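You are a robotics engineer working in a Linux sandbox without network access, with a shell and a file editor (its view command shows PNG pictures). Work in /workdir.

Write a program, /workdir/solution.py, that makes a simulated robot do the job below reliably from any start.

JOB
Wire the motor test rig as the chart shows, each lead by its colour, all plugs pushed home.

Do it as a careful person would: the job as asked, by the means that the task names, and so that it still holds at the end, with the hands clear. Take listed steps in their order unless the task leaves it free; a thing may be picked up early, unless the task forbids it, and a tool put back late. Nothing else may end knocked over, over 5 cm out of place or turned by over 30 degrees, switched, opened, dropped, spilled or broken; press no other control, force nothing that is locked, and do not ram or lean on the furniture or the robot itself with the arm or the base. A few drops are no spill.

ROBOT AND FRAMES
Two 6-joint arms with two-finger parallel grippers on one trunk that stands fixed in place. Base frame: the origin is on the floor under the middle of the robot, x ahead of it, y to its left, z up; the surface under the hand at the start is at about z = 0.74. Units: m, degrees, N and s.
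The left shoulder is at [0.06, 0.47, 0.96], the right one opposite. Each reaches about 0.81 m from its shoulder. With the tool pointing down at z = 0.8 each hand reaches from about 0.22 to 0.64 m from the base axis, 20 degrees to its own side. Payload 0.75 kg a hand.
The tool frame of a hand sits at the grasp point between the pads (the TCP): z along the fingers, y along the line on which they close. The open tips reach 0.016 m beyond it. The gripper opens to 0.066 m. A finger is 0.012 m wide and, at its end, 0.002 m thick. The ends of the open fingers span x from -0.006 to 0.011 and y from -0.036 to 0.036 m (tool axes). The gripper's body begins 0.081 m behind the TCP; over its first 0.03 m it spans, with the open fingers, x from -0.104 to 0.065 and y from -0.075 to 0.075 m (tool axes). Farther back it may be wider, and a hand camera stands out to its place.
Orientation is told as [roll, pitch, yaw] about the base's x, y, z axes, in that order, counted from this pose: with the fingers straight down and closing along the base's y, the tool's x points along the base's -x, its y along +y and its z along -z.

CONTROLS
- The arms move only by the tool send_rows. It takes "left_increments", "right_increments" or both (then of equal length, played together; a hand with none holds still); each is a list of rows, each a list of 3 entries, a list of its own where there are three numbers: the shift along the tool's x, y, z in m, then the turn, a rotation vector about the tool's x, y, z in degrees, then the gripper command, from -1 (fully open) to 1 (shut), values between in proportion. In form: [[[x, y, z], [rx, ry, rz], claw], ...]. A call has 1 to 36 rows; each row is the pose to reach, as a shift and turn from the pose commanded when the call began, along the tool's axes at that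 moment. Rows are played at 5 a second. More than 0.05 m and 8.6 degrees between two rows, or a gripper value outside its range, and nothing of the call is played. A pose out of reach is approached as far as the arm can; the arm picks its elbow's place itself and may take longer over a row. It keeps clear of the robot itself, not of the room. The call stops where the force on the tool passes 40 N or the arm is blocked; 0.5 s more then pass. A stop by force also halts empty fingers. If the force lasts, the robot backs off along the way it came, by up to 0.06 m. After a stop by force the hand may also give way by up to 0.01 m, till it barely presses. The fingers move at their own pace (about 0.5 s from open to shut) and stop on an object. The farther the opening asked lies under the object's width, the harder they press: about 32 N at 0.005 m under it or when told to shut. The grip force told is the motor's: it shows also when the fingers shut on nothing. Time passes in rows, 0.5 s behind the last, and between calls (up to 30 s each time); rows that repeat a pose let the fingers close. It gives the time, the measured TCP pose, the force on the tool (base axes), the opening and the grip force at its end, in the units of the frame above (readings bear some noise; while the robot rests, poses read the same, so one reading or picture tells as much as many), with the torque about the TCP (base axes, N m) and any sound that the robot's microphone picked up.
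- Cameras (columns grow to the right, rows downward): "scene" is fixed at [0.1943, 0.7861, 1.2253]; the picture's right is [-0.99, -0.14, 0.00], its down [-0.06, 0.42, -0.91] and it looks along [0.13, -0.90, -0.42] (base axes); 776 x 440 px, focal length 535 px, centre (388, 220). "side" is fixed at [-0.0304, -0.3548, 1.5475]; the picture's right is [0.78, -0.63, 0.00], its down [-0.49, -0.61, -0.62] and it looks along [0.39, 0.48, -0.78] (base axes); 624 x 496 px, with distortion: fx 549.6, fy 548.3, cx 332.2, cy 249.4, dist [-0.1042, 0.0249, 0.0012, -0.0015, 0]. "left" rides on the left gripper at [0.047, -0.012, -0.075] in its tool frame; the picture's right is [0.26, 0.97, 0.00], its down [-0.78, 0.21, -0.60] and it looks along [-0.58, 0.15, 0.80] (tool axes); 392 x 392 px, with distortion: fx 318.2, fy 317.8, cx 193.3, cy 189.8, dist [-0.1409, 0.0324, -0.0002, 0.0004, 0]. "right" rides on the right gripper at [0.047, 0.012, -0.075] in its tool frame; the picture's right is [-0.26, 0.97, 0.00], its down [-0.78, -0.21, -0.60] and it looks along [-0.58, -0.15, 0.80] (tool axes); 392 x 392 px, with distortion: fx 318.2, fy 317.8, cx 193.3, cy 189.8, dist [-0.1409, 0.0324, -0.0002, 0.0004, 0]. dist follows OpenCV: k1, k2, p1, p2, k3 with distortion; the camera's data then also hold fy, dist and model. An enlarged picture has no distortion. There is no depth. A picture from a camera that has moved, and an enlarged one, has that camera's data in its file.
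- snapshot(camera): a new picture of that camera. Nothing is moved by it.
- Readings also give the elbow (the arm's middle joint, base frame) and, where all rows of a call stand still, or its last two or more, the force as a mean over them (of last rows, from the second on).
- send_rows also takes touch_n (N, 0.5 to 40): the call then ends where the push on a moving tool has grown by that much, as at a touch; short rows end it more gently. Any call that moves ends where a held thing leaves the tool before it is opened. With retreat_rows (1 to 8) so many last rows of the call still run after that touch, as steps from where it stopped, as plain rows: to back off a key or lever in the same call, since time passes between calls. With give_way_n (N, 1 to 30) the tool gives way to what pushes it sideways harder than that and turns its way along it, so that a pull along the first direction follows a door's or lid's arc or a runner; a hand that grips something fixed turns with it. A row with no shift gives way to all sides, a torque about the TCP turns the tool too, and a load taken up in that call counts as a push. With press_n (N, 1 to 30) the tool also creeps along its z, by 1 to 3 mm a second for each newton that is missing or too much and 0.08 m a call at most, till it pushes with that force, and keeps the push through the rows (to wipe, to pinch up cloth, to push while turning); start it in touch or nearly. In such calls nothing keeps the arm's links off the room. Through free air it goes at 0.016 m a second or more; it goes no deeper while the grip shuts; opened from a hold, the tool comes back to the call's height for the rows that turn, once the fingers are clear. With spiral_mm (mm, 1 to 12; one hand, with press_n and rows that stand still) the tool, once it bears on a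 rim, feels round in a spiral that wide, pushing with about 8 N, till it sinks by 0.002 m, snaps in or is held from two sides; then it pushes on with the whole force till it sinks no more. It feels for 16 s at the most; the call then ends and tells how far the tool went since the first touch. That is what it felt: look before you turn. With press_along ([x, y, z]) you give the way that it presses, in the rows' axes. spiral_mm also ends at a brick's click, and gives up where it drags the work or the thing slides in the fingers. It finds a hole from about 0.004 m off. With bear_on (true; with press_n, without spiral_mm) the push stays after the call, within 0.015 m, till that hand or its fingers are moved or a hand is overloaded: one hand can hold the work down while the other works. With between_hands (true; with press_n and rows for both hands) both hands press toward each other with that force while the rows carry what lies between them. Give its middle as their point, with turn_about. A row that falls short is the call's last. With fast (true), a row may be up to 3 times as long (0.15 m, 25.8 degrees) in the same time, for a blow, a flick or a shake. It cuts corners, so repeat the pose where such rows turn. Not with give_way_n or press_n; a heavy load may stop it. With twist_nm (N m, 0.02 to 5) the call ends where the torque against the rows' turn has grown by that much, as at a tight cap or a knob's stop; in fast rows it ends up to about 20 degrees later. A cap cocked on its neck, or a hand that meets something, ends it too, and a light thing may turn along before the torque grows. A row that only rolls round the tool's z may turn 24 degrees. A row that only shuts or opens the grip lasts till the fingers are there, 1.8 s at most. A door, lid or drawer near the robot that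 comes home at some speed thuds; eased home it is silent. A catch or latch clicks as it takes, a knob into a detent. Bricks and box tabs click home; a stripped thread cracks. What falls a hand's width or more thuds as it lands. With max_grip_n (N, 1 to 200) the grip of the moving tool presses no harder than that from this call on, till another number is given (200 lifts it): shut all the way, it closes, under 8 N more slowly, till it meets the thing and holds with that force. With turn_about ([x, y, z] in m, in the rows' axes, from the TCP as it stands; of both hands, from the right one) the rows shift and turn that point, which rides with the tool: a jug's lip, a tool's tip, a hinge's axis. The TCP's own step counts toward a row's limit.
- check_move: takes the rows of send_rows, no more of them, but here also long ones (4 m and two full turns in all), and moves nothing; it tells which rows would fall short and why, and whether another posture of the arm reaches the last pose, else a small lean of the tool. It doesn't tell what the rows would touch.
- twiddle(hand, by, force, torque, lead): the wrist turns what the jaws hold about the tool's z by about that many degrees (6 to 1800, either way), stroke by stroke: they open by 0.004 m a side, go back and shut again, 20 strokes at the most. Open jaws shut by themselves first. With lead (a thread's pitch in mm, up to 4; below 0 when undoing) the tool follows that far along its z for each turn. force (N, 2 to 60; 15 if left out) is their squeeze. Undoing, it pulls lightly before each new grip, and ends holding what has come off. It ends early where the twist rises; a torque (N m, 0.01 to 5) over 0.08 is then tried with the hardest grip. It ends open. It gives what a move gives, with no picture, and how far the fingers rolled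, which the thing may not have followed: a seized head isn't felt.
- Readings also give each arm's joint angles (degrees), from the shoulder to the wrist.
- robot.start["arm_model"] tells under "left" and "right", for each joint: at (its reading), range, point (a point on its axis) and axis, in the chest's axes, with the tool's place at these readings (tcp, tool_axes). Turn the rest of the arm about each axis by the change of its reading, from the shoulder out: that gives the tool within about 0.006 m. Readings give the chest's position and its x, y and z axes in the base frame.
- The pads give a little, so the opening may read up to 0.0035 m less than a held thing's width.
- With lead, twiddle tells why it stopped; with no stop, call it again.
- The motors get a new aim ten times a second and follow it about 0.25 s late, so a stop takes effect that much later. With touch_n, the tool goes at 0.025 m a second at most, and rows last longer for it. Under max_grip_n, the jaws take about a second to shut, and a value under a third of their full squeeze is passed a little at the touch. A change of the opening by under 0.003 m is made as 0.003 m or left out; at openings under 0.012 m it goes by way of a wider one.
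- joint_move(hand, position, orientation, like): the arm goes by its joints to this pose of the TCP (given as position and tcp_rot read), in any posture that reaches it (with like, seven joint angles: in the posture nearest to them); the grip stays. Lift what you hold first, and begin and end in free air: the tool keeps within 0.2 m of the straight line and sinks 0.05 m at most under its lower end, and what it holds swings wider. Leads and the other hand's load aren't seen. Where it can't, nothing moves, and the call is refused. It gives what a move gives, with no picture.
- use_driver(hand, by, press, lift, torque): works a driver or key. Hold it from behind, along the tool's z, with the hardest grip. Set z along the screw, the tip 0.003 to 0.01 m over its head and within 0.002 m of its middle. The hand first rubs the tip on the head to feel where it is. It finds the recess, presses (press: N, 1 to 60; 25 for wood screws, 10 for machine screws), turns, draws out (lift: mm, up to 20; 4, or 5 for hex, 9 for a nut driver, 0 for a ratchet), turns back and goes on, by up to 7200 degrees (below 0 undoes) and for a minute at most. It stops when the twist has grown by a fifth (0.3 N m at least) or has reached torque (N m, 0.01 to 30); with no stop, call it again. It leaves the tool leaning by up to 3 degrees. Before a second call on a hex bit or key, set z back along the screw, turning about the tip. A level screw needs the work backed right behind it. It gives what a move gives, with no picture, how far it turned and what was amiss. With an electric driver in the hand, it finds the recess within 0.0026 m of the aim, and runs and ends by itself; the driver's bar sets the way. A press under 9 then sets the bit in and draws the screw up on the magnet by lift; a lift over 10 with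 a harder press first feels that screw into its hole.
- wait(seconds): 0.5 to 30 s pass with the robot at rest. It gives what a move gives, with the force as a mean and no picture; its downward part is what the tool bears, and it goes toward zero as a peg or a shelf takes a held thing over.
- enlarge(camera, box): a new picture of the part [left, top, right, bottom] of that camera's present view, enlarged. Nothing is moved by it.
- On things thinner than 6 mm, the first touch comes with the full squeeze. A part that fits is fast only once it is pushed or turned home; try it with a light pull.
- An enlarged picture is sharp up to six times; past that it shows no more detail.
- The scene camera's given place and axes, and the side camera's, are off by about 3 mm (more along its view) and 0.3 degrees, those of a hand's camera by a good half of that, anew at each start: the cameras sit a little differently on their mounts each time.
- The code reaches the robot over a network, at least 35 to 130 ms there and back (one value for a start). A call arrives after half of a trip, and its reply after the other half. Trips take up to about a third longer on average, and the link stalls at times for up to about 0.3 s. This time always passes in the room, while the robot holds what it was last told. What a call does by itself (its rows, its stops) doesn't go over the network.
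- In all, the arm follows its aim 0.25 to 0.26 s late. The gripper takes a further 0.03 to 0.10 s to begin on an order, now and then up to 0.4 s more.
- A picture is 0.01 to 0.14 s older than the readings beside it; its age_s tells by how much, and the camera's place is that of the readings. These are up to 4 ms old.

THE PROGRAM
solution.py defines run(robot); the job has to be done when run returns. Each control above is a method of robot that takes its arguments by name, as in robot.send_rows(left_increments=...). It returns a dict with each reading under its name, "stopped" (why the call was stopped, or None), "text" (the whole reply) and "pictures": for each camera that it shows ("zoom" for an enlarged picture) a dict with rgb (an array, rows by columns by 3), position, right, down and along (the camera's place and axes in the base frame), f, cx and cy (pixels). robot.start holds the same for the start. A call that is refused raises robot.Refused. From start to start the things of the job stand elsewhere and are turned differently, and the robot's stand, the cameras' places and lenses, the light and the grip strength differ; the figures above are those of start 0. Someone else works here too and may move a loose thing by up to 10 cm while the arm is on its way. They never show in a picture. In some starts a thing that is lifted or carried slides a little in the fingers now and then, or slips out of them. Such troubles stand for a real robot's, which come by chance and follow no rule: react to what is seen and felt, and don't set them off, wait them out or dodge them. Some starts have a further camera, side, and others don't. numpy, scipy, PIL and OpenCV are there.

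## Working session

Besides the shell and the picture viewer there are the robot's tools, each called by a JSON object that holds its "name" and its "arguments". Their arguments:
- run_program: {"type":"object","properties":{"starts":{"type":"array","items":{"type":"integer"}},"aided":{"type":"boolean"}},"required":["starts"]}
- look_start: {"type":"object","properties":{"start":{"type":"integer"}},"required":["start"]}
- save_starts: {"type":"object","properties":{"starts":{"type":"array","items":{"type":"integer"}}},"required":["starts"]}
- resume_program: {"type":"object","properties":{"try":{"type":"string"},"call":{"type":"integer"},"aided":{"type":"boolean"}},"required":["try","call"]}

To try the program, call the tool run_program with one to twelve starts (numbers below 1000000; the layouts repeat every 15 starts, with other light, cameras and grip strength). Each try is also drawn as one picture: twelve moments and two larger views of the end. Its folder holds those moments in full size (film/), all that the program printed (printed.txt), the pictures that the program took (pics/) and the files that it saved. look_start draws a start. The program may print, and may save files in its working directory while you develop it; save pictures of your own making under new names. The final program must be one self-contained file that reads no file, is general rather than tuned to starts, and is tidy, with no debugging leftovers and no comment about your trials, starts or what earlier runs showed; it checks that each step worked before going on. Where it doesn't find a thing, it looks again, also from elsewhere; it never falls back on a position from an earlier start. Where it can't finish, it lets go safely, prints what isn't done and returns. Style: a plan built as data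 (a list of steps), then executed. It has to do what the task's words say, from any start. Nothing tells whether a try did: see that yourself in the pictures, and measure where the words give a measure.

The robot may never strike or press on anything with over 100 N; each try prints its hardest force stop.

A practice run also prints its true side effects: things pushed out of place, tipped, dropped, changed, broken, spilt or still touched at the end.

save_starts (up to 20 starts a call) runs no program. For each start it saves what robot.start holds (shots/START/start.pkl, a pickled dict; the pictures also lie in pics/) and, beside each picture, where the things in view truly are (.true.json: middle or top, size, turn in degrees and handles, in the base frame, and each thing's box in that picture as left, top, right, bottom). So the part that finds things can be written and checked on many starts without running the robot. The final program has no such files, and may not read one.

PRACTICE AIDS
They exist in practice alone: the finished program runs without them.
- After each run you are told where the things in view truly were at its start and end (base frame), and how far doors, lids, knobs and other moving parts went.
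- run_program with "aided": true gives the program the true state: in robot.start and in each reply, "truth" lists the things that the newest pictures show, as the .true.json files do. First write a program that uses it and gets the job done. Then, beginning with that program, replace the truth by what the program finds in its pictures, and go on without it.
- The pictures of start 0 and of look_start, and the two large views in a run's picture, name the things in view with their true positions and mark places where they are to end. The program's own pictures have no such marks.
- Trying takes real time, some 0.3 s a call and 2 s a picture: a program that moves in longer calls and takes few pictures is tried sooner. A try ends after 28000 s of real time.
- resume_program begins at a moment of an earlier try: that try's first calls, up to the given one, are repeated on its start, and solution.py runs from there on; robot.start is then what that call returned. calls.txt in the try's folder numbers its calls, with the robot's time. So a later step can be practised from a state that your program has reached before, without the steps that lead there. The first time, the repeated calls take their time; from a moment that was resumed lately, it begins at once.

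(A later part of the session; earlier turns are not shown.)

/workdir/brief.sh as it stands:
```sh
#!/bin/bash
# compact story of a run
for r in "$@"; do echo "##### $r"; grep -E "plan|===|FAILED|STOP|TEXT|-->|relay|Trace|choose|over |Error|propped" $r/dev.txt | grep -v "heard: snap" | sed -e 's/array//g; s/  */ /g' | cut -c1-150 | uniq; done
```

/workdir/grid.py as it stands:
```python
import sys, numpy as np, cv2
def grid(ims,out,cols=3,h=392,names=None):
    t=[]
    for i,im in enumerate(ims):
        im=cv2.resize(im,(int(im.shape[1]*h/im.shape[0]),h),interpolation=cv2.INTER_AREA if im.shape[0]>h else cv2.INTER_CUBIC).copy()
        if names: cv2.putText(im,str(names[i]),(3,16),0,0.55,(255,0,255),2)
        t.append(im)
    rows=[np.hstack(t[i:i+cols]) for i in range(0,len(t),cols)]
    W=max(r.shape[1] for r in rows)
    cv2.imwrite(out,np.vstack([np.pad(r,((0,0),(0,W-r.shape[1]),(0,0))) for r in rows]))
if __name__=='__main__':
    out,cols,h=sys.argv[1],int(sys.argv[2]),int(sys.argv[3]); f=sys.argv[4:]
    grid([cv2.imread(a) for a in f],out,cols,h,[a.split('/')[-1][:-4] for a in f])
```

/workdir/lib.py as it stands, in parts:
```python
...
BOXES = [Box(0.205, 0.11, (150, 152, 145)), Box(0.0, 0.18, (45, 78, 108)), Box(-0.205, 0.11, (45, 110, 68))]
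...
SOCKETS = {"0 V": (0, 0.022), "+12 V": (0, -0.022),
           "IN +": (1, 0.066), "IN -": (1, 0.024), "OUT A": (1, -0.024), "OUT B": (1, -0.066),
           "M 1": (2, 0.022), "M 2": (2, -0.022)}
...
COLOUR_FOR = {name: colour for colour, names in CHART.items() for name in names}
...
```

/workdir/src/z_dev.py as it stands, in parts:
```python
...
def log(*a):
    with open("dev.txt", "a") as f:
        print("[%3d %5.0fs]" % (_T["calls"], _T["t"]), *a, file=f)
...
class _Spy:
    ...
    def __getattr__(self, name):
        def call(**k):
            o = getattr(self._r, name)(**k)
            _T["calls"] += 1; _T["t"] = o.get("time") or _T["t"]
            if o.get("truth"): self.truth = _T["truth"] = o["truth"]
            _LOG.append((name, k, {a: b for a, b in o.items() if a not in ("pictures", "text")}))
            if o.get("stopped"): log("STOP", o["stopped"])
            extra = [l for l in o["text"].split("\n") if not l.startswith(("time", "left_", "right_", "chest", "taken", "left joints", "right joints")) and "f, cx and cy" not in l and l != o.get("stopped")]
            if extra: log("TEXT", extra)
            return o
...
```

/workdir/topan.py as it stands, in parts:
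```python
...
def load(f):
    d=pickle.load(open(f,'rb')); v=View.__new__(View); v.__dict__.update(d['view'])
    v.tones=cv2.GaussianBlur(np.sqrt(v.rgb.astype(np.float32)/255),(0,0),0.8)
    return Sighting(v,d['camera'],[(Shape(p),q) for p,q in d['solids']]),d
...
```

```bash
cd /workdir && cat > pressan.py <<'E'
import re,sys
for r in sys.argv[1:]:
    print('##',r); cur=[];name=''
    for l in open(r+'/dev.txt'):
        if '-->' in l: name=l.split('-->')[1].strip()
        m=re.search(r'^\[ *(\d+).*press (\S+) \[ *(\S+) +(\S+) +(\S+) *\] mm .* deg \[ *(\S+) +(\S+) +(\S+) *\] (\S+) (\w+)',l)
        if m:
            f=float(m[2]); 
            if f==0.5: print(m[1],name,' '.join(cur[:-1]),'| rest',m[3],m[10]); cur=[]
            else: cur.append('%s/%.0f%s'%(m[3],-float(m[6]),'*' if m[10]=='True' else ''))
E
python3 pressan.py runs/017_start1 | cut -c1-140 | awk 'NR<28 || /True/'; python3 pressan.py runs/017_start9 runs/017_start7
```

```text
## runs/017_start1
75 IN + 4.2/4 5.5/7 9.9/8 11.6/15 12.4/19 16.5/20* | rest 16.2 True
111 +12 V 2.9/5 3.4/8 5.7/7 7.5/12 10.1/19 10.3/27 10.6/28 10.9/31 12.6/33 | rest 12.8 False
126 +12 V 3.2/5 3.6/8 3.9/11 | rest 5.5 False
147 +12 V 2.8/5 3.7/6 6.6/8 10.1/10 11.3/22 11.6/24 11.8/29 12.4/31 12.7/34 | rest 13. False
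168 +12 V 3.1/5 4.2/7 6.9/8 9.7/12 10.8/19 11.1/24 11.3/27 11.9/28 13.4/32 | rest 13.8 False
215 +12 V 2.9/5 4.5/7 7.2/10 10.8/10 11.2/20 11.6/24 11.9/27 12.1/31 12.5/33 | rest 12.5 False
230 +12 V 2.8/4 2.9/7 3.5/9 | rest 4.7 False
245 +12 V 3./6 3.4/9 3.7/11 | rest 3.9 False
260 +12 V 2.3/8 2.6/12 2.6/16 | rest 3. False
303 +12 V 2.4/6 3.1/7 5.6/7 9.2/12 10.4/21 10.8/27 11.3/30 12.3/31 14.3/32 | rest 14.4 False
318 +12 V 2.7/5 2.8/8 3.1/12 | rest 3.6 False
333 +12 V 2.2/7 2.3/12 2.3/16 | rest 2.4 False
354 +12 V 2.7/5 3.5/6 5.9/6 8./13 10.1/18 10.5/26 10.8/30 11.1/31 11.7/33 | rest 12.3 False
403 0 V 1.9/5 3.2/8 6./9 9.5/13 10.5/22 10.9/27 11.4/30 11.7/32 12.1/31 | rest 12.2 False
418 0 V 2.6/5 3./8 3.3/11 | rest 4.7 False
439 0 V 2.5/5 2.8/8 5.4/7 8.3/11 10.4/18 10.9/27 11.1/28 11.6/32 11.9/33 | rest 12.3 False
460 0 V 2.1/5 2.5/6 4.9/7 9.1/11 10.7/23 10.9/26 11.2/30 12.1/31 12.5/33 | rest 12.5 False
526 0 V 2.5/4 2.4/8 5.2/8 8.6/13 9.4/21 9.7/25 9.9/27 10.3/31 10.6/32 | rest 10.7 False
556 0 V 2.4/5 3.1/7 5.1/8 7./13 9.5/18 10./27 10.2/29 10.7/32 11.5/32 | rest 11.4 False
577 0 V 2.5/4 3./7 5.3/8 7.5/13 9.6/17 10./25 10.3/28 10.8/32 11.1/33 | rest 11.3 False
614 IN - 3.5/4 5.3/6 9.4/7 11.3/15 11.8/17 12.7/24 16.8/23* | rest 16.4 True
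655 OUT A 2.9/4 5./5 8.9/5 11.7/12 13.1/19 17./20* | rest 16.7 True
702 M 1 4.4/4 6.3/8 10.8/8 12./15 13.2/21 17.1/23* | rest 17.2 True
741 OUT B 3.7/5 5.7/7 10.4/8 12.3/16 12.9/19 16.8/24* | rest 16.5 True
798 M 2 1.3/4 1.4/8 1.5/12 | rest 1.5 False
815 M 2 2./6 6.7/8 11.3/9 13.2/16 17.6/20* | rest 17.6 True
927 +12 V 3.4/4 5.2/5 9.3/6 11.6/13 12.6/18 13.6/21 14.1/26 17.9/24* | rest 18. True
1479 0 V 3.6/4 4.8/7 7.3/6 11.2/11 12.5/18 16.9/16* | rest 16.9 True
## runs/017_start9
71 +12 V 1.1/9 1.8/12 5.3/8 10.1/10 15.8/14* | rest 15.9 True
106 IN + 4.5/4 6.1/7 10.7/7 12.5/16 17.1/18* | rest 17. True
155 0 V 2.4/3 2.8/6 5.3/6 9.8/9 11.2/18 11.9/21 12.7/28 13.1/30 13.3/33 | rest 15. False
172 0 V 2.8/4 5.2/5 8.9/6 12./10 16.8/11* | rest 17.3 True
203 IN - 5.1/5 9.9/6 11.8/14 16.9/18* | rest 16.7 True
237 OUT A 3./4 5./6 10.3/7 12./14 13.3/17 17.5/24* | rest 17.2 True
273 M 1 3.5/4 5.7/6 9.8/6 12.6/13 17.4/10* | rest 18.1 True
309 M 2 3.3/4 5.1/6 7./8 10.6/7 13./15 17.3/16* | rest 17.5 True
348 OUT B 5.4/4 6.5/8 11./8 12.9/14 17.5/15* | rest 17.7 True
## runs/017_start7
74 0 V 2.6/4 4.4/8 9.1/8 11./14 15.7/12* | rest 15.7 True
105 IN - 5./1 6.8/6 10.3/8 12.6/15 17.6/18* | rest 17.5 True
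145 IN + 2.2/3 4.2/6 9.8/7 11.3/14 12.5/18 16.9/20* | rest 16.5 True
180 +12 V 3.3/5 6./6 10.9/7 13.4/14 18./18* | rest 18. True
221 OUT A 2.8/7 6.9/7 12.4/11 14./18 17.9/21* | rest 18. True
258 M 1 4.1/5 5.5/5 6.5/7 10.7/7 12.9/15 17.5/17* | rest 17.5 True
339 M 2 3.7/4 4.8/5 8.5/6 11./10 12.6/16 16.8/17* | rest 16.9 True
426 OUT B 4.5/2 6.6/8 11.3/8 13./15 17.6/18* | rest 17.4 True
```

```bash
cd /workdir && cat > tr.py <<'E'
import pickle,sys,numpy as np
L=pickle.load(open(sys.argv[1]+'/log.pkl','rb'))['log']
for i in range(int(sys.argv[3]),int(sys.argv[4])+1):
    n,k,o=L[i-1]; t=o.get('truth') or []
    t=t['things'] if isinstance(t,dict) else t
    h='left' if 'left' in str(k)[:30] else 'right'
    print(i,n[:4],[(a['centre'],a['yaw'],a.get('size')) for a in t if a['name'].startswith(sys.argv[2]) and 'banana' in a['name']],o.get(h+'_position'),o.get(h+'_tcp_rot'),o.get(h+'_ft_torque'),o.get(h+'_grasp_force'))
E
python3 tr.py runs/017_start1 red 100 111 | cut -c1-260; python3 tr.py runs/017_start1 red 919 926| cut -c1-260
```

```text
100 send [([0.434, 0.323, 0.775], -90.0, [0.012, 0.012, 0.056]), ([0.45, 0.206, 0.774], -90.0, [0.012, 0.012, 0.056])] [0.4282, 0.3294, 0.7868] [0.7, -15.0, -0.3] [-0.04, -0.04, 0.01] 29.0
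101 send [([0.435, 0.323, 0.775], -90.0, [0.012, 0.012, 0.056]), ([0.45, 0.206, 0.774], -90.0, [0.012, 0.012, 0.056])] [0.4297, 0.3296, 0.7876] [0.6, -15.0, -0.3] [0.05, 0.09, 0.08] 28.9
102 send [([0.436, 0.323, 0.775], -90.0, [0.012, 0.012, 0.056]), ([0.45, 0.206, 0.774], -90.0, [0.012, 0.012, 0.056])] [0.4302, 0.3295, 0.7873] [0.7, -15.0, -0.4] [-0.05, 0.16, -0.04] 29.0
103 send [([0.438, 0.324, 0.775], -91.0, [0.012, 0.012, 0.056]), ([0.45, 0.206, 0.774], -90.0, [0.012, 0.012, 0.056])] [0.4325, 0.3298, 0.7879] [0.8, -15.4, -0.6] [0.01, 0.28, 0.0] 29.2
104 send [([0.44, 0.323, 0.776], -91.0, [0.012, 0.012, 0.056]), ([0.45, 0.206, 0.774], -90.0, [0.012, 0.012, 0.056])] [0.4343, 0.3296, 0.7878] [0.7, -15.3, -0.5] [0.0, 0.31, 0.03] 28.8
105 send [([0.442, 0.323, 0.776], -91.0, [0.012, 0.012, 0.056]), ([0.45, 0.206, 0.774], -90.0, [0.012, 0.012, 0.056])] [0.4368, 0.3292, 0.7881] [0.6, -15.3, -0.5] [-0.03, 0.33, -0.05] 28.8
106 send [([0.442, 0.323, 0.776], -91.0, [0.012, 0.012, 0.056]), ([0.45, 0.206, 0.774], -90.0, [0.012, 0.012, 0.056])] [0.4371, 0.329, 0.7881] [0.6, -15.0, -0.6] [0.0, 0.28, 0.02] 29.1
107 send [([0.442, 0.323, 0.776], -91.0, [0.012, 0.012, 0.056]), ([0.45, 0.206, 0.774], -90.0, [0.012, 0.012, 0.056])] [0.4373, 0.3288, 0.788] [0.7, -15.1, -0.8] [0.04, 0.27, 0.09] 29.0
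108 send [([0.443, 0.323, 0.776], -91.0, [0.012, 0.012, 0.056]), ([0.45, 0.206, 0.774], -90.0, [0.012, 0.012, 0.056])] [0.4376, 0.3289, 0.7879] [0.7, -15.1, -0.7] [-0.04, 0.3, -0.04] 29.1
109 send [([0.443, 0.323, 0.775], -91.0, [0.012, 0.012, 0.056]), ([0.45, 0.206, 0.774], -90.0, [0.012, 0.012, 0.056])] [0.4393, 0.3289, 0.7877] [0.6, -15.1, -0.7] [-0.08, 0.22, 0.02] 28.9
110 send [([0.443, 0.323, 0.775], -90.0, [0.012, 0.012, 0.056]), ([0.45, 0.206, 0.774], -90.0, [0.012, 0.012, 0.056])] [0.4398, 0.3291, 0.7879] [0.5, -15.0, -0.3] [-0.01, -0.05, 0.05] 29.5
111 send [([0.443, 0.323, 0.775], -90.0, [0.012, 0.012, 0.056]), ([0.45, 0.206, 0.774], -90.0, [0.012, 0.012, 0.056])] [0.4395, 0.3293, 0.7877] [0.7, -15.0, -0.4] [-0.04, -0.15, -0.03] 29.1
919 send [([0.437, 0.323, 0.775], -90.0, [0.012, 0.012, 0.056]), ([0.45, 0.206, 0.774], -90.0, [0.012, 0.012, 0.056])] [0.4323, 0.3329, 0.7871] [2.1, -25.3, 0.2] [0.01, 0.14, -0.03] 28.6
920 send [([0.441, 0.323, 0.775], -90.0, [0.012, 0.012, 0.056]), ([0.45, 0.206, 0.774], -90.0, [0.012, 0.012, 0.056])] [0.4363, 0.3327, 0.7871] [2.2, -25.5, 0.0] [-0.03, 0.25, -0.03] 29.4
921 send [([0.444, 0.323, 0.775], -90.0, [0.012, 0.012, 0.056]), ([0.45, 0.206, 0.774], -90.0, [0.012, 0.012, 0.056])] [0.4383, 0.3326, 0.7873] [1.7, -25.1, 0.4] [-0.05, 0.22, -0.04] 28.9
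922 send [([0.444, 0.323, 0.775], -90.0, [0.012, 0.012, 0.056]), ([0.45, 0.206, 0.774], -90.0, [0.012, 0.012, 0.056])] [0.4392, 0.3323, 0.7873] [1.9, -24.9, 0.2] [-0.04, 0.26, -0.02] 28.7
923 send [([0.445, 0.323, 0.775], -90.0, [0.012, 0.012, 0.056]), ([0.45, 0.206, 0.774], -90.0, [0.012, 0.012, 0.056])] [0.4402, 0.3324, 0.7872] [2.1, -25.0, -0.1] [-0.03, 0.35, 0.02] 29.1
924 send [([0.446, 0.323, 0.775], -90.0, [0.012, 0.012, 0.056]), ([0.45, 0.206, 0.774], -90.0, [0.012, 0.012, 0.056])] [0.4407, 0.3325, 0.787] [1.9, -25.0, -0.2] [0.0, 0.31, 0.0] 29.3
925 send [([0.45, 0.323, 0.775], -90.0, [0.012, 0.012, 0.056]), ([0.45, 0.206, 0.774], -90.0, [0.012, 0.012, 0.056])] [0.4445, 0.3324, 0.7874] [1.8, -25.3, 0.1] [-0.13, 0.29, -0.11] 29.0
926 send [([0.45, 0.323, 0.775], -90.0, [0.012, 0.012, 0.056]), ([0.45, 0.206, 0.774], -90.0, [0.012, 0.012, 0.056])] [0.4446, 0.3324, 0.7873] [2.0, -25.0, -0.1] [-0.07, 0.0, 0.02] 29.1
```

```bash
cd /workdir && ls runs/017_start1/fits | grep -E "^(092|099|098|91[0-9])_" | tr '\n' ' '; python3 grid.py v/a.png 3 480 runs/017_start1/fits/098_* runs/017_start1/fits/099_* runs/017_start1/fits/091* runs/017_start1/fits/914_* runs/017_start1/fits/915_* 2>&1 | tail -1
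```

```text
092_047_box.jpg 098_053_box.jpg 099_054_box.jpg 099_055_plug.jpg 910_492_box.jpg 910_493_plug.jpg 912_494_box.jpg 913_495_box.jpg 913_496_plug.jpg 915_497_box.jpg 916_498_box.jpg 916_499_plug.jpg AttributeError: 'NoneType' object has no attribute 'shape'
```

View /workdir/v/a.png

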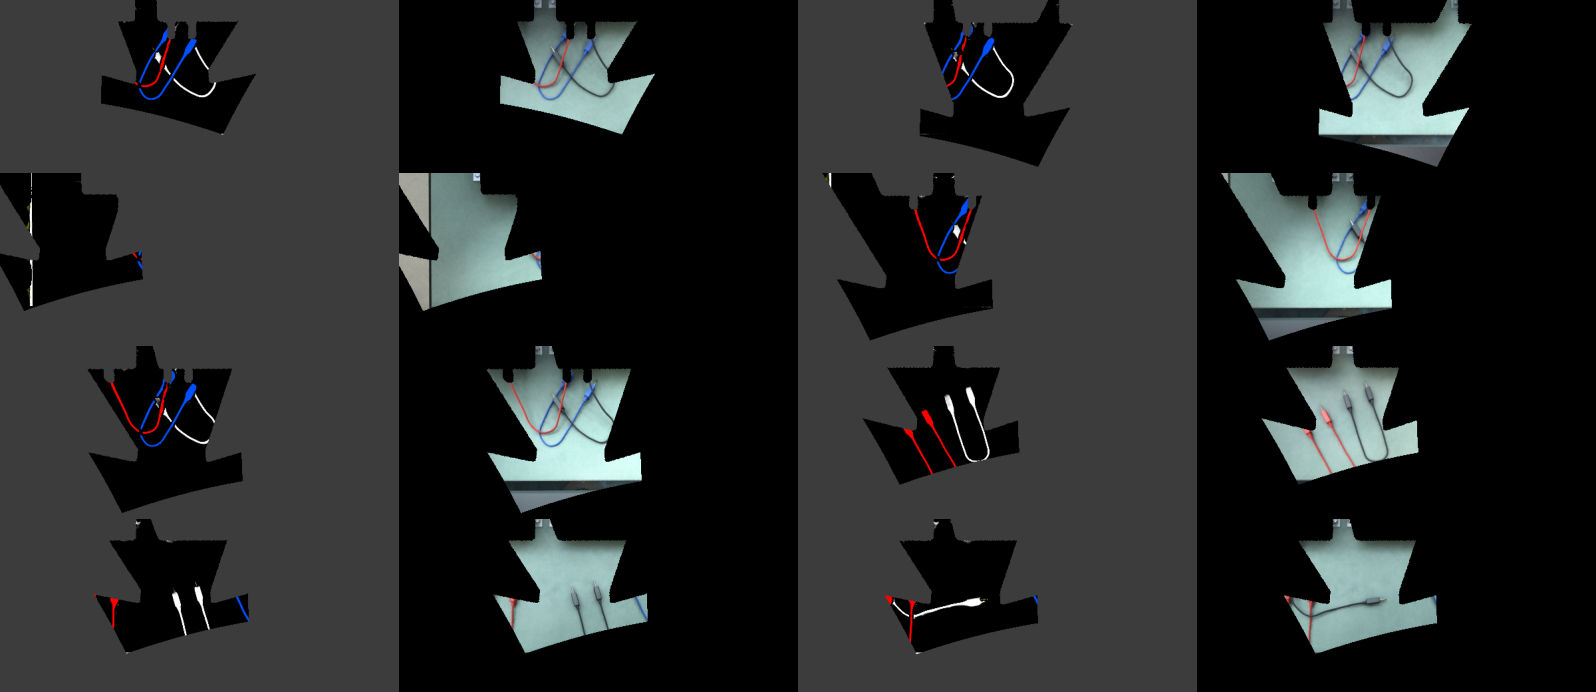

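```bash
cd /workdir && python3 grid.py v/a.png 3 480 runs/017_start1/fits/098_* runs/017_start1/fits/099_* runs/017_start1/fits/915_* runs/017_start1/fits/916_* 2>&1 | tail -1
```

```text
(no output)
```

View /workdir/v/a.png

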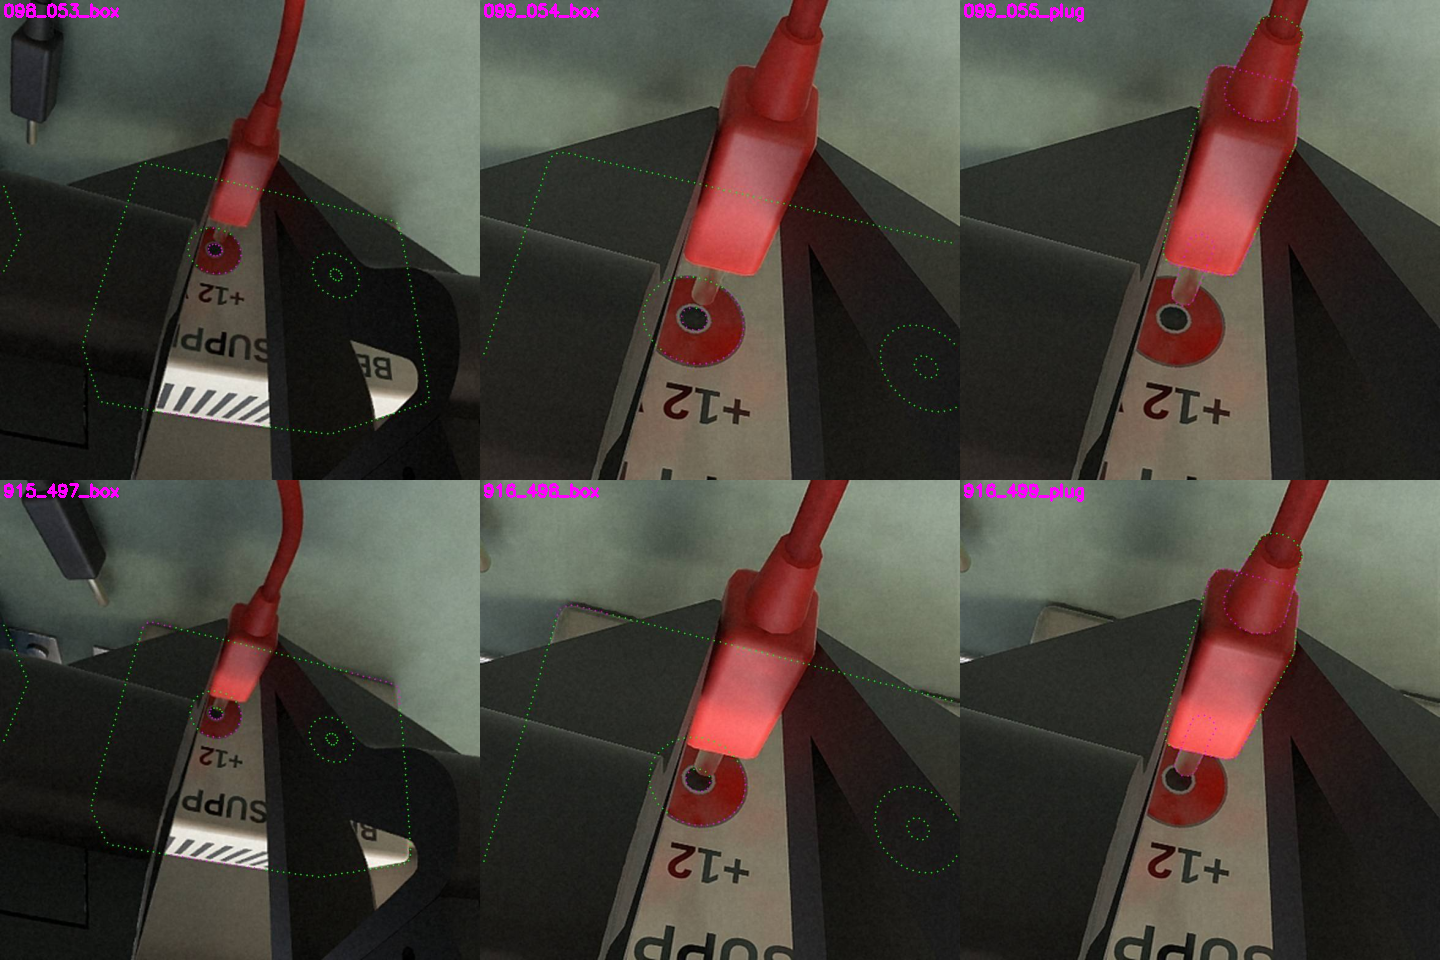

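```bash
cd /workdir && cat > biasan.py <<'E'
import re,sys,pickle,numpy as np
from lib import SOCKETS,BOXES,COLOUR_FOR
def plugs(o,c):
    t=o.get('truth') or []; t=t['things'] if isinstance(t,dict) else t
    return [a for a in t if a['name'].startswith(c) and 'banana' in a['name']]
allr=[]
for r in sys.argv[1:]:
    L=pickle.load(open(r+'/log.pkl','rb'))['log']
    seats={}
    for n,k,o in L:
        for c in ('red','black','blue','yellow'):
            for a in plugs(o,c):
                if abs(a['centre'][2]-.774)<.0004 and abs(a['yaw']+90)<.6: seats.setdefault((c,tuple(a['centre'])),[0])[0]+=1
    seats=[k for k,v in seats.items() if v[0]>10]
    rows=[];name=''
    for l in open(r+'/dev.txt'):
        if '-->' in l: name=l.split('-->')[1].strip()
        if 'choose' in l and 'tilt' in l: pass
        m=re.search(r'^\[ *(\d+).* tip \[ *(\S+) +(\S+) +(\S+) *\] mm \[ *(\S+) +(\S+) +(\S+) *\]',l)
        if m:
            x,y,z,rx,ry,rz=map(float,m.groups()[1:]); c=COLOUR_FOR[name]
            o=L[int(m[1])-1][2]; P=plugs(o,c)
            est=np.array([x-28,y-28*np.radians(rz),z+28*np.radians(ry)])+12
            est[1:]-=12
            best=min(((np.array(a['centre'])-s[1])*1e3 for a in P for s in seats if s[0]==c and abs(a['centre'][0]-s[1][0])>.008),key=lambda d:np.linalg.norm(d-est),default=None)
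            if best is not None and np.linalg.norm(best-est)<8 and x>-9: rows.append((name,*(best-est)))
    out=[]
    for name in SOCKETS:
        v=np.array([q[1:] for q in rows if q[0]==name])
        if len(v): out.append('%s %s'%(name.replace(' ',''),' '.join('%.1f'%a for a in v.mean(0)))); allr.append(v.mean(0))
    print(r[-7:],' | '.join(out))
allr=np.array(allr); print(len(allr),allr.mean(0),allr.std(0),np.corrcoef(allr.T)[0,2])
E
python3 biasan.py runs/016_* runs/017_*
```

```text
_start0 0V -1.6 0.5 0.9 | +12V -1.8 0.1 1.3 | IN+ -0.4 0.1 0.6 | IN- -1.0 -0.4 0.8 | OUTA -1.5 0.1 0.8 | OUTB -0.8 0.4 1.4 | M1 -1.4 0.4 0.5 | M2 -1.5 -0.2 0.7
start12 0V -0.8 -0.3 1.9 | +12V -2.4 0.2 1.5 | IN+ 0.1 0.3 0.3 | IN- -0.7 -0.5 0.2 | OUTA -0.7 0.5 0.6 | OUTB -0.3 -0.0 0.6 | M1 -1.5 0.6 0.5 | M2 -1.2 0.2 0.4
start13 0V -0.5 -0.6 1.7 | +12V -0.3 0.6 0.6 | IN+ -0.1 -0.5 1.0 | IN- -1.7 -0.0 0.7 | OUTA -0.0 -0.3 1.1 | OUTB -1.1 -0.4 1.3 | M1 -0.2 -0.2 0.5 | M2 -1.7 0.4 1.6
_start1 0V -1.3 0.0 1.6 | +12V -2.0 0.1 2.0 | IN+ -0.5 0.1 1.0 | IN- -0.8 0.2 0.5 | OUTA -1.0 -0.2 0.5 | OUTB -1.2 0.3 0.8 | M1 -0.6 0.0 0.4 | M2 -1.2 0.1 -0.8
start10 0V -0.5 0.5 1.2 | +12V -0.5 -0.7 -0.2 | IN+ -0.8 0.7 -0.7 | IN- 0.1 0.0 0.2 | OUTB -1.2 0.3 0.1 | M2 -0.5 -0.2 0.4
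start11 0V -1.8 -0.2 1.8 | +12V -3.1 0.1 1.7 | IN+ -0.8 -0.7 1.6 | IN- -0.5 -0.2 1.8 | OUTA -1.5 0.1 0.9 | M1 -1.7 0.1 1.7 | M2 -1.8 0.2 1.6
_start6 0V -1.8 -0.2 1.3 | +12V 1.0 0.0 -0.1 | IN+ -0.3 -0.5 1.2 | IN- -0.1 -0.2 1.0 | OUTA -2.2 -0.7 1.1 | OUTB -1.3 -0.2 1.4 | M1 -1.3 -0.0 1.1 | M2 -1.5 0.1 1.1
_start7 0V -0.0 0.6 0.3 | +12V -2.3 -0.4 0.5 | IN+ -0.3 -0.2 0.1 | IN- -0.9 -0.5 0.7 | OUTA -1.7 0.6 0.4 | OUTB -1.0 0.7 0.4 | M1 -1.8 1.1 -0.2 | M2 -0.1 0.1 -0.5
_start9 +12V 0.8 0.5 -0.5 | IN+ -0.9 0.2 -0.2 | IN- -0.4 -0.2 -0.4 | OUTA -0.4 0.1 1.5 | OUTB -1.1 1.3 1.1 | M1 -1.8 0.8 0.4 | M2 -1.2 -0.2 0.9
68 [-0.9829902   0.06062624  0.77176215] [0.74984838 0.41189756 0.66545442] -0.38856797890558553
```

```bash
cd /workdir && ./brief.sh runs/017_start10 | grep -v " flat " | cut -c1-125 | awk 'NR<4 || NR>18' | head -90
```

```text
##### runs/017_start10
[ 37 52s] over {('yellow', 'blue'): 2, ('blue', 'yellow'): 4}
[ 37 52s] plan ('red', 'black', 'blue', 'yellow')
[198 292s] TEXT ['stops so far: 1']
[199 296s] TEXT ['stops so far: 1']
[200 300s] TEXT ['stops so far: 1']
[201 303s] TEXT ['stops so far: 1']
[204 305s] TEXT ['stops so far: 1']
[207 307s] TEXT ['stops so far: 1']
[210 309s] TEXT ['stops so far: 1']
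[211 310s] TEXT ['stops so far: 1']
[212 312s] TEXT ['stops so far: 1']
[213 314s] TEXT ['stops so far: 1']
[214 316s] TEXT ['stops so far: 1']
[215 318s] TEXT ['stops so far: 1']
[216 320s] TEXT ['stops so far: 1']
[217 322s] STOP stopped in row 4 (left hand): the arm was blocked; the commanded pose is now the measured one
[217 322s] TEXT ['stops so far: 2']
[218 326s] TEXT ['stops so far: 2']
[219 330s] TEXT ['stops so far: 2']
[220 333s] TEXT ['stops so far: 2']
[223 335s] TEXT ['stops so far: 2']
[226 337s] TEXT ['stops so far: 2']
[229 339s] TEXT ['stops so far: 2']
[230 340s] TEXT ['stops so far: 2']
[231 342s] TEXT ['stops so far: 2']
[232 344s] TEXT ['stops so far: 2']
[233 346s] TEXT ['stops so far: 2']
[234 348s] TEXT ['stops so far: 2']
[235 350s] TEXT ['stops so far: 2']
[236 352s] STOP stopped in row 4 (left hand): the arm was blocked; the commanded pose is now the measured one
[236 352s] TEXT ['stops so far: 3']
[237 356s] TEXT ['stops so far: 3']
[238 360s] TEXT ['stops so far: 3']
[239 363s] TEXT ['stops so far: 3']
[239 363s] FAILED connect ['black'] the plug does not go into IN -
[240 364s] TEXT ['stops so far: 3']
[241 368s] TEXT ['stops so far: 3']
[242 370s] TEXT ['stops so far: 3']
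[243 372s] TEXT ['stops so far: 3']
[244 374s] TEXT ['stops so far: 3']
[244 374s] === connect black ['IN -']
[245 378s] TEXT ['stops so far: 3']
[247 381s] TEXT ['stops so far: 3']
[249 384s] TEXT ['stops so far: 3']
[250 385s] TEXT ['stops so far: 3']
[251 386s] TEXT ['stops so far: 3']
[251 386s] FAILED connect ['black'] the left arm does not get there
[251 386s] === connect black ['IN -']
[252 387s] STOP stopped in row 1 (left hand): the force on the tool passed its limit at 40 N (the readings are from after the
[252 387s] TEXT ['stops so far: 4, the hardest at 40 N']
[252 387s] FAILED connect ['black'] the left arm was stopped
[252 387s] === connect blue ['OUT B', 'M 2']
[253 390s] TEXT ['stops so far: 4, the hardest at 40 N']
[254 393s] TEXT ['stops so far: 4, the hardest at 40 N']
[256 396s] TEXT ['stops so far: 4, the hardest at 40 N']
[258 399s] TEXT ['stops so far: 4, the hardest at 40 N']
[259 399s] choose [ -79.4 -111.4] 29 ('8.5 right tilt 25 along -3', [0.0, 0.0], [0.0, 0.0])
[259 399s] choose [ -29.1 -155.9] 29 ('6.1 right tilt 25 along -3', [-15.0, 0.0], [-39.3, 13.4])
[259 399s] --> M 2
[260 403s] TEXT ['stops so far: 4, the hardest at 40 N']
[263 406s] TEXT ['stops so far: 4, the hardest at 40 N']
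[264 408s] TEXT ['stops so far: 4, the hardest at 40 N']
[267 409s] TEXT ['stops so far: 4, the hardest at 40 N']
[270 411s] TEXT ['stops so far: 4, the hardest at 40 N']
[271 413s] TEXT ['stops so far: 4, the hardest at 40 N']
[272 416s] TEXT ['stops so far: 4, the hardest at 40 N']
[274 419s] TEXT ['stops so far: 4, the hardest at 40 N']
[277 421s] TEXT ['stops so far: 4, the hardest at 40 N']
[280 423s] TEXT ['stops so far: 4, the hardest at 40 N']
[283 424s] TEXT ['stops so far: 4, the hardest at 40 N']
[284 426s] TEXT ['stops so far: 4, the hardest at 40 N']
[285 427s] TEXT ['stops so far: 4, the hardest at 40 N']
[286 429s] TEXT ['stops so far: 4, the hardest at 40 N']
[287 430s] TEXT ['stops so far: 4, the hardest at 40 N']
[289 434s] TEXT ['stops so far: 4, the hardest at 40 N']
[290 436s] TEXT ['stops so far: 4, the hardest at 40 N']
[291 438s] TEXT ['stops so far: 4, the hardest at 40 N']
[292 440s] TEXT ['stops so far: 4, the hardest at 40 N']
[292 440s] === connect blue ['OUT B']
[293 443s] TEXT ['stops so far: 4, the hardest at 40 N']
[294 443s] choose [ -79.7 -112.7] 36 ('7.0 right tilt 20 along -3', [0.0, 0.0], [0.0, -0.0])
[294 443s] --> OUT B
[295 447s] TEXT ['stops so far: 4, the hardest at 40 N']
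[298 450s] TEXT ['stops so far: 4, the hardest at 40 N']
[301 452s] TEXT ['stops so far: 4, the hardest at 40 N']
[302 453s] TEXT ['stops so far: 4, the hardest at 40 N']
[303 455s] TEXT ['stops so far: 4, the hardest at 40 N']
[305 459s] TEXT ['stops so far: 4, the hardest at 40 N']
[308 461s] TEXT ['stops so far: 4, the hardest at 40 N']
```

```bash
cd /workdir && ./brief.sh runs/017_start11 | cut -c1-125 | awk 'NR<4 || NR>16' | head -60
```

```text
##### runs/017_start11
[ 38 51s] over {('black', 'blue'): 4}
[ 38 51s] plan ('red', 'black', 'yellow', 'blue')
[118 162s] TEXT ['stops so far: 1']
[121 163s] TEXT ['stops so far: 1']
[122 165s] TEXT ['stops so far: 1']
[123 166s] TEXT ['stops so far: 1']
[124 168s] TEXT ['stops so far: 1']
[125 169s] TEXT ['stops so far: 1']
[126 171s] TEXT ['stops so far: 1']
[127 173s] TEXT ['stops so far: 1']
[128 174s] TEXT ['stops so far: 1']
[129 175s] TEXT ['stops so far: 1']
[130 177s] STOP stopped in row 5 (left hand): the arm was blocked; the commanded pose is now the measured one
[131 180s] TEXT ['stops so far: 2']
[132 184s] TEXT ['stops so far: 2']
[133 186s] TEXT ['stops so far: 2']
[134 188s] TEXT ['stops so far: 2']
[134 188s] === connect black ['0 V', 'IN -']
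[135 190s] TEXT ['stops so far: 2']
[137 193s] TEXT ['stops so far: 2']
[139 196s] TEXT ['stops so far: 2']
[140 200s] TEXT ['stops so far: 2']
[141 200s] choose [-92.6 121.1] -3 ('9.8 left tilt 30 along -3', [0.0, 0.0], [0.0, 0.0])
[141 200s] choose [-110.8 65.7] -7 ('-12.0 right tilt 10 along -8', [-30.0, -30.0], [-54.0, -30.0])
[141 200s] --> 0 V
[142 204s] TEXT ['stops so far: 2']
[143 207s] TEXT ['stops so far: 2']
[144 208s] TEXT ['stops so far: 2']
[147 211s] TEXT ['stops so far: 2']
[148 212s] TEXT ['stops so far: 2']
[151 214s] TEXT ['stops so far: 2']
[152 215s] TEXT ['stops so far: 2']
[153 217s] TEXT ['stops so far: 2']
[155 221s] TEXT ['stops so far: 2']
[158 223s] TEXT ['stops so far: 2']
[161 225s] TEXT ['stops so far: 2']
[164 226s] TEXT ['stops so far: 2']
[165 228s] TEXT ['stops so far: 2']
[166 229s] TEXT ['stops so far: 2']
[167 230s] TEXT ['stops so far: 2']
[168 232s] TEXT ['stops so far: 2']
[169 234s] TEXT ['stops so far: 2']
[170 235s] TEXT ['stops so far: 2']
[171 236s] TEXT ['stops so far: 2']
[172 238s] TEXT ['stops so far: 2']
[173 239s] TEXT ['stops so far: 2']
[174 242s] TEXT ['stops so far: 2']
[175 245s] TEXT ['stops so far: 2']
[176 248s] TEXT ['stops so far: 2']
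[179 250s] TEXT ['stops so far: 2']
[182 251s] TEXT ['stops so far: 2']
[185 253s] TEXT ['stops so far: 2']
[186 254s] TEXT ['stops so far: 2']
[187 256s] TEXT ['stops so far: 2']
[188 257s] TEXT ['stops so far: 2']
[189 259s] TEXT ['stops so far: 2']
[190 260s] TEXT ['stops so far: 2']
[191 262s] TEXT ['stops so far: 2']
[192 263s] TEXT ['stops so far: 2']
```

```bash
cd /workdir && sed -i 's/grep -v "heard: snap"/grep -v "heard: snap\\|stops so far\\|flat 0.[6-9]"/; s/cut -c1-150/cut -c1-120/' brief.sh && sed -i 's/"right joints"))/"right joints", "stops so far"))/' src/z_dev.py && ./brief.sh runs/017_start10 | awk 'NR>14' | head -50; python3 pressan.py runs/017_start10 | sed -n 2,9p; echo; ./brief.sh runs/017_start11 | awk 'NR>18' | head -40
```

```text
[151 220s] === connect black ['IN -']
[158 232s] choose [-93.1 46.3] -42 ('-1.7 left tilt 30 along -3', [-30.0, -30.0], [-30.0, -30.0])
[158 232s] --> IN -
[168 250s] flat 0.51 propped 0.62 [-2.1 4.7 0.6] mm [-2. 15.7 0.3] deg
[198 292s] STOP stopped in row 4 (left hand): the arm was blocked; the commanded pose is now the measured one
[217 322s] STOP stopped in row 4 (left hand): the arm was blocked; the commanded pose is now the measured one
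[236 352s] STOP stopped in row 4 (left hand): the arm was blocked; the commanded pose is now the measured one
[239 363s] FAILED connect ['black'] the plug does not go into IN -
[244 374s] === connect black ['IN -']
[251 386s] FAILED connect ['black'] the left arm does not get there
[251 386s] === connect black ['IN -']
[252 387s] STOP stopped in row 1 (left hand): the force on the tool passed its limit at 40 N (the readings are from afte
[252 387s] FAILED connect ['black'] the left arm was stopped
[252 387s] === connect blue ['OUT B', 'M 2']
[259 399s] choose [ -79.4 -111.4] 29 ('8.5 right tilt 25 along -3', [0.0, 0.0], [0.0, 0.0])
[259 399s] choose [ -29.1 -155.9] 29 ('6.1 right tilt 25 along -3', [-15.0, 0.0], [-39.3, 13.4])
[259 399s] --> M 2
[292 440s] === connect blue ['OUT B']
[294 443s] choose [ -79.7 -112.7] 36 ('7.0 right tilt 20 along -3', [0.0, 0.0], [0.0, -0.0])
[294 443s] --> OUT B
[323 482s] === connect yellow ['OUT A', 'M 1']
[329 491s] choose [ -30.1 -246.9] -28 None
[329 491s] choose [ -60.5 -280.1] -53 ('9.8 right tilt 30 along -3', [0.0, 0.0], [-5.7, -7.6])
[329 491s] --> M 1
[359 530s] === connect yellow ['OUT A']
[365 538s] choose [ -49. -242.3] -52 ('-6.0 right tilt 35 along -8', [-30.0, -30.0], [-30.0, -30.0])
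[365 538s] --> OUT A
[370 547s] flat 0.49 propped 0.63 [0.1 8.4 0.6] mm [17.7 -1.1 -3. ] deg
[375 553s] flat 0.51 propped 0.56 [2. 9. 3.3] mm [-13.8 -1.8 1. ] deg
[377 557s] STOP stopped in row 4 (right hand): the arm was blocked (hand on something outside); the commanded pose is no
[377 557s] FAILED connect ['yellow'] the right arm was stopped
[380 561s] === connect yellow ['OUT A']
[394 588s] choose [ -42.3 -203.5] -68 None
[394 588s] FAILED connect ['yellow'] the yellow plug lies where no hand can take it
[394 588s] === connect yellow ['OUT A']
[408 616s] choose [ -24.5 -235.5] -60 None
[408 616s] FAILED connect ['yellow'] the yellow plug lies where no hand can take it
[448 657s] === connect black ['IN -']
[455 668s] choose [-130.2 69.2] -56 ('-1.2 left tilt 25 along -3', [-30.0, 0.0], [-30.0, 0.0])
[455 668s] --> IN -
[469 686s] FAILED connect ['black'] the lead is caught
[472 691s] === connect black ['IN -']
[474 695s] choose [-122. 36.9] -55 ('-0.8 left tilt 25 along -3', [0.0, 0.0], [-12.0, 0.0])
[474 695s] --> IN -
[503 738s] === connect yellow ['OUT A']
[518 768s] choose [ -41.8 -205.9] -68 None
[518 768s] FAILED connect ['yellow'] the yellow plug lies where no hand can take it
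[518 768s] === connect yellow ['OUT A']
[532 797s] choose [ -26. -234.] -60 None
[532 797s] FAILED connect ['yellow'] the yellow plug lies where no hand can take it
74 IN + 1.7/8 5.4/6 11./10 13.4/16 17.7/20* | rest 16.8 True
110 +12 V 3.3/3 5.4/7 10.3/7 12.3/12 17.5/14* | rest 17.1 True
149 0 V 3.8/6 5.6/7 9.9/8 12.1/12 17.3/15* | rest 16.9 True
200 IN - 3.8/4 6.8/8 9.6/13 10.3/18 10.8/23 11.3/27 10.1/-0 | rest 10.5 False
219 IN - 4.2/1 5.7/5 10./11 10.6/19 11.2/23 11.9/24 10.6/-2 | rest 11.5 False
238 IN - 5./1 6.6/8 11.2/9 11.4/18 11.7/25 12.2/27 10.9/-2 | rest 12.9 False
290 M 2 3.9/2 5.1/6 8.5/6 11.8/11 15.9/12* | rest 17.2 True
321 OUT B 4.2/4 5.9/7 10.6/9 12.5/14 17./16* | rest 17.1 True

[261 369s] choose [-93.5 117.9] -10 ('7.5 left tilt 25 along -3', [-15.0, 0.0], [-15.0, 0.0])
[261 369s] choose [-69.4 98. ] 6 ('0.1 right tilt 30 along 2', [0.0, 0.0], [-0.6, 0.1])
[261 369s] --> 0 V
[319 444s] === connect black ['IN -']
[321 446s] choose [-68.9 106.4] -29 ('-0.2 left tilt 30 along -3', [0.0, 0.0], [-0.9, -0.5])
[321 446s] --> IN -
[350 488s] === connect yellow ['OUT A', 'M 1']
[357 500s] choose [ -46.6 -171.6] 6 ('8.1 right tilt 25 along -3', [0.0, 0.0], [-23.3, 2.5])
[357 500s] choose [ -40.1 -223.4] 6 ('4.9 right tilt 15 along -3', [0.0, 0.0], [-29.7, 3.2])
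[357 500s] --> OUT A
[387 541s] === connect yellow ['M 1']
[389 544s] choose [ -64. -188.2] -48 ('8.8 right tilt 30 along -3', [0.0, 0.0], [-4.0, -4.5])
[389 544s] --> M 1
[458 625s] === connect blue ['OUT B', 'M 2']
[465 635s] choose [-68.2 23.3] -27 ('1.1 right tilt 30 along -3', [-45.0, 0.0], [-69.0, 0.0])
[465 635s] choose [-89.4 -24.1] -27 ('4.9 right tilt 25 along -3', [0.0, 0.0], [-36.0, 0.0])
[465 635s] --> M 2
[549 734s] FAILED connect ['blue'] the plug does not go into M 2
[554 745s] === connect blue ['OUT B', 'M 2']
[561 755s] choose [-119.9 -4.5] -22 ('6.8 right tilt 30 along 2', [0.0, 0.0], [0.0, 0.0])
[561 755s] choose [-130.6 -32.4] -63 ('6.2 right tilt 25 along -3', [0.0, 0.0], [-24.0, 0.0])
[561 755s] --> M 2
[616 823s] === connect blue ['OUT B']
[628 838s] choose [-138.2 -148.3] 111 ('6.3 right tilt 30 along -3', [-15.0, 0.0], [-27.0, 0.0])
[628 838s] --> OUT B
[645 862s] FAILED connect ['blue'] the right arm does not get there
[650 868s] === connect blue ['OUT B']
[653 872s] FAILED connect ['blue'] the right arm does not get there
[653 872s] === connect blue ['OUT B']
[656 874s] FAILED connect ['blue'] the right arm does not get there
[690 905s] === connect blue ['OUT B']
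[694 912s] FAILED connect ['blue'] the right arm does not get there
[694 912s] === connect blue ['OUT B']
[697 915s] FAILED connect ['blue'] the right arm does not get there
[697 915s] === connect blue ['OUT B']
[700 917s] FAILED connect ['blue'] the right arm does not get there
[700 917s] === connect blue ['OUT B']
[703 920s] FAILED connect ['blue'] the right arm does not get there
[703 920s] === connect blue ['OUT B']
[706 922s] FAILED connect ['blue'] the right arm does not get there
```

```bash
cd /workdir && awk '/^\[244/,/^\[254/' runs/017_start10/dev.txt | grep -E " go |FAIL|STOP" | sed -e 's/  */ /g' | cut -c1-190; echo; awk '/^\[628/,/^\[657/' runs/017_start11/dev.txt | grep -E " go |FAIL|STOP|held|lying|width|tip" | sed -e 's/  */ /g' | cut -c1-190; python3 - <<'E'
import pickle
L=pickle.load(open('/workdir/runs/017_start11/log.pkl','rb'))
print(L['start']['arm_model']['right']['range'])
for i in (642,645,652): print(L['log'][i-1][2]['text'][:700])
E
```

```text
[244 374s] go left [-152.2 99.8 85.4] miss [-0.5 -1.6 -1.3] mm [-0.6 -0.2 0.1] deg [ 49. 24. 107. 12. 25. -19.] [ 1.1 -2.5 -1.5]
[245 378s] go left [-170. 46.3 170. ] miss [-0.7 -2.2 -4.7] mm [ 0.4 0.5 -0.2] deg [52. 36. 64. 15. 81. 48.] [-2.2 3.1 -0.6]
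[247 381s] go left [-190. 138.8 170. ] miss [-0.7 3. 4.7] mm [-0. -0.1 -0.4] deg [48. 21. 91. 15. 70. 42.] [ 1.6 -4.1 0.3]
[249 384s] go left [-120. 8.8 170. ] miss [-3.2 -1.4 -9.4] mm [ 0.9 0.4 -0.1] deg [ 50. 58. 22. 15. 101. 49.] [-2.7 4.3 -1. ]
[250 385s] go left [-120. 8.8 170. ] miss [ -2.3 1.3 -35.8] mm [ 2.5 2.2 -0.2] deg [ 51. 57. 19. 15. 103. 49.] [-10.5 12.4 1.5]
[251 386s] go left [-120. 8.8 170. ] miss [ 5.4 -4.2 11.4] mm [-1.5 -1.9 0.4] deg [ 51. 59. 24. 16. 101. 49.] [-20.5 27. -0.5]
[251 386s] FAILED connect ['black'] the left arm does not get there
[252 387s] STOP stopped in row 1 (left hand): the force on the tool passed its limit at 40 N (the readings are from after the stop); the commanded pose is now the measured one
[252 387s] FAILED connect ['black'] the left arm was stopped

[629 845s] go right [-119. -198.7 76.7] miss [3.3 0.7 0.3] mm [-0.2 -0.2 -0.2] deg [ 21. 20. 122. 40. 50. -126.] [0.7 0.5 1.8]
[631 845s] lying 0.91 tint 0.95 [-2.2 3.3 0.1] mm [0. 0. 4.1] deg z 6.1 TRUE[7 6 0] 0
[632 847s] go right [-125.7 -176.7 43.9] miss [-0.6 -0.3 -0.6] mm [-0. 0.1 -0.1] deg [ 24. 26. 119. 43. 47. -130.] [-1.8 -0.8 0.8]
[633 849s] go right [-130.4 -166.7 24.8] miss [-0.4 0.2 0.2] mm [ 0.2 -0.2 -0. ] deg [ 26. 29. 119. 45. 45. -131.] [-2.4 -2.1 1.3]
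[635 849s] lying 0.83 tint 0.94 [-0.5 0.3 0.4] mm [0. 0. 0.] deg z 6.5 TRUE[7 6 0] 0
[636 850s] go right [-132.1 -163.6 25.2] miss [-0.9 -0.7 0.2] mm [ 0. 0.1 -0.2] deg [ 27. 29. 119. 46. 44. -131.] [ 3.3 0.7 -1.5]
[638 850s] lying 0.82 tint 0.95 [ 0.1 0.2 -0.4] mm [0. 0. 0.] deg z 6.1 TRUE[7 6 0] 0
[639 852s] go right [-137. -152.6 20.8] miss [1. 0.5 0.1] mm [-0.2 -0.3 0. ] deg [ 28. 30. 119. 48. 43. -131.] [ 0.2 -0.9 1.5]
[640 854s] width 0.0109
[641 856s] go right [-126.2 -177.4 49.7] miss [ 0.3 -0.8 0.4] mm [-0.1 0.4 -0.7] deg [ 24. 25. 120. 42. 48. -129.] [ 1.7 1.5 -2.3]
[642 856s] held 0.84 [-0.9 -0.2 0.3] mm [0. 4.8 0.1] deg TRUE[ 7 6 -1] 1
[643 860s] go right [-66.1 -65.7 47.7] miss [ 65.3 62.6 -21.7] mm [ 2.1 -2.2 -47.4] deg [ 46. 15. 134. 137. 2. -145.] [ 1.5 0. -1.3]
[644 861s] go right [-66.1 -65.7 47.7] miss [ 66. 61.5 -21.7] mm [ 1.8 -2.6 -46.5] deg [ 46. 15. 134. 148. 2. -155.] [ 0. -0.4 -1.5]
[645 862s] go right [-66.1 -65.7 47.7] miss [ 65.5 60.8 -22.6] mm [ 1.6 -2.6 -46.1] deg [ 46. 15. 134. 149. 2. -154.] [-0.4 -1.5 -0.3]
[645 862s] FAILED connect ['blue'] the right arm does not get there
[646 863s] go right [-151.6 -126.6 70.2] miss [-17.1 -1. -1.1] mm [-0.3 -0. -0.2] deg [ 47. 14. 134. 163. 2. -168.] [ 2.5 0.8 -1.5]
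[647 864s] go right [-151.6 -126.6 70.2] miss [-11.4 3.7 -0.6] mm [ 0.1 -0.3 -0.4] deg [ 47. 14. 135. 163. 2. -168.] [ 3.2 0.8 -0.6]
[648 865s] go right [-151.6 -126.6 70.2] miss [-10.3 4.3 -0.2] mm [ 0.4 -0.5 -0.4] deg [ 47. 14. 135. 162. 2. -167.] [ 2.8 1. -1.9]
[650 868s] go right [-163.8 -153.6 122. ] miss [-0.5 -2.2 3.8] mm [0.5 0.6 0.2] deg [ 48. 0. 140. 170. -7. -175.] [ 0.6 1.4 -1.3]
[651 870s] go right [-170. -148.3 170. ] miss [ 6.9 5.8 22.7] mm [ -3.9 16.3 -18.9] deg [ 50. 3. 121. 175. -47. -152.] [-0.3 -0.8 -0.6]
[652 871s] go right [-170. -148.3 170. ] miss [ 8.4 6.4 17.4] mm [ -0.6 12.9 -14.5] deg [ 50. 5. 118. 175. -54. -147.] [-1.5 -2. 0. ]
[653 872s] go right [-170. -148.3 170. ] miss [ 9.9 7.2 14.5] mm [ 1.2 11. -11.7] deg [ 50. 6. 116. 176. -58. -144.] [-1.6 -1.8 -0.1]
[653 872s] FAILED connect ['blue'] the right arm does not get there
[654 873s] go right [-170. -148.3 170. ] miss [12.9 7.8 11.3] mm [ 2.5 10.3 -10.7] deg [ 50. 6. 115. 175. -60. -143.] [-1. -1.9 0.2]
[655 874s] go right [-170. -148.3 170. ] miss [13.1 7.6 9.4] mm [ 3.1 9.6 -10. ] deg [ 50. 6. 114. 175. -61. -142.] [-1.6 -2.3 -0.2]
[656 874s] go right [-170. -148.3 170. ] miss [13.4 7.3 7.8] mm [ 3.9 8.9 -8.8] deg [ 50. 7. 113. 175. -63. -141.] [-1.4 -2.5 -0.8]
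[656 874s] FAILED connect ['blue'] the right arm does not get there
[[-175.0, 175.0], [-104.0, 70.0], [0.0, 0.0], [2.0, 178.0], [-175.0, 175.0], [-105.0, 126.0], [-175.0, 175.0]]Traceback (most recent call last):
  File "<stdin>", line 4, in <module>
KeyError: 'text'
```

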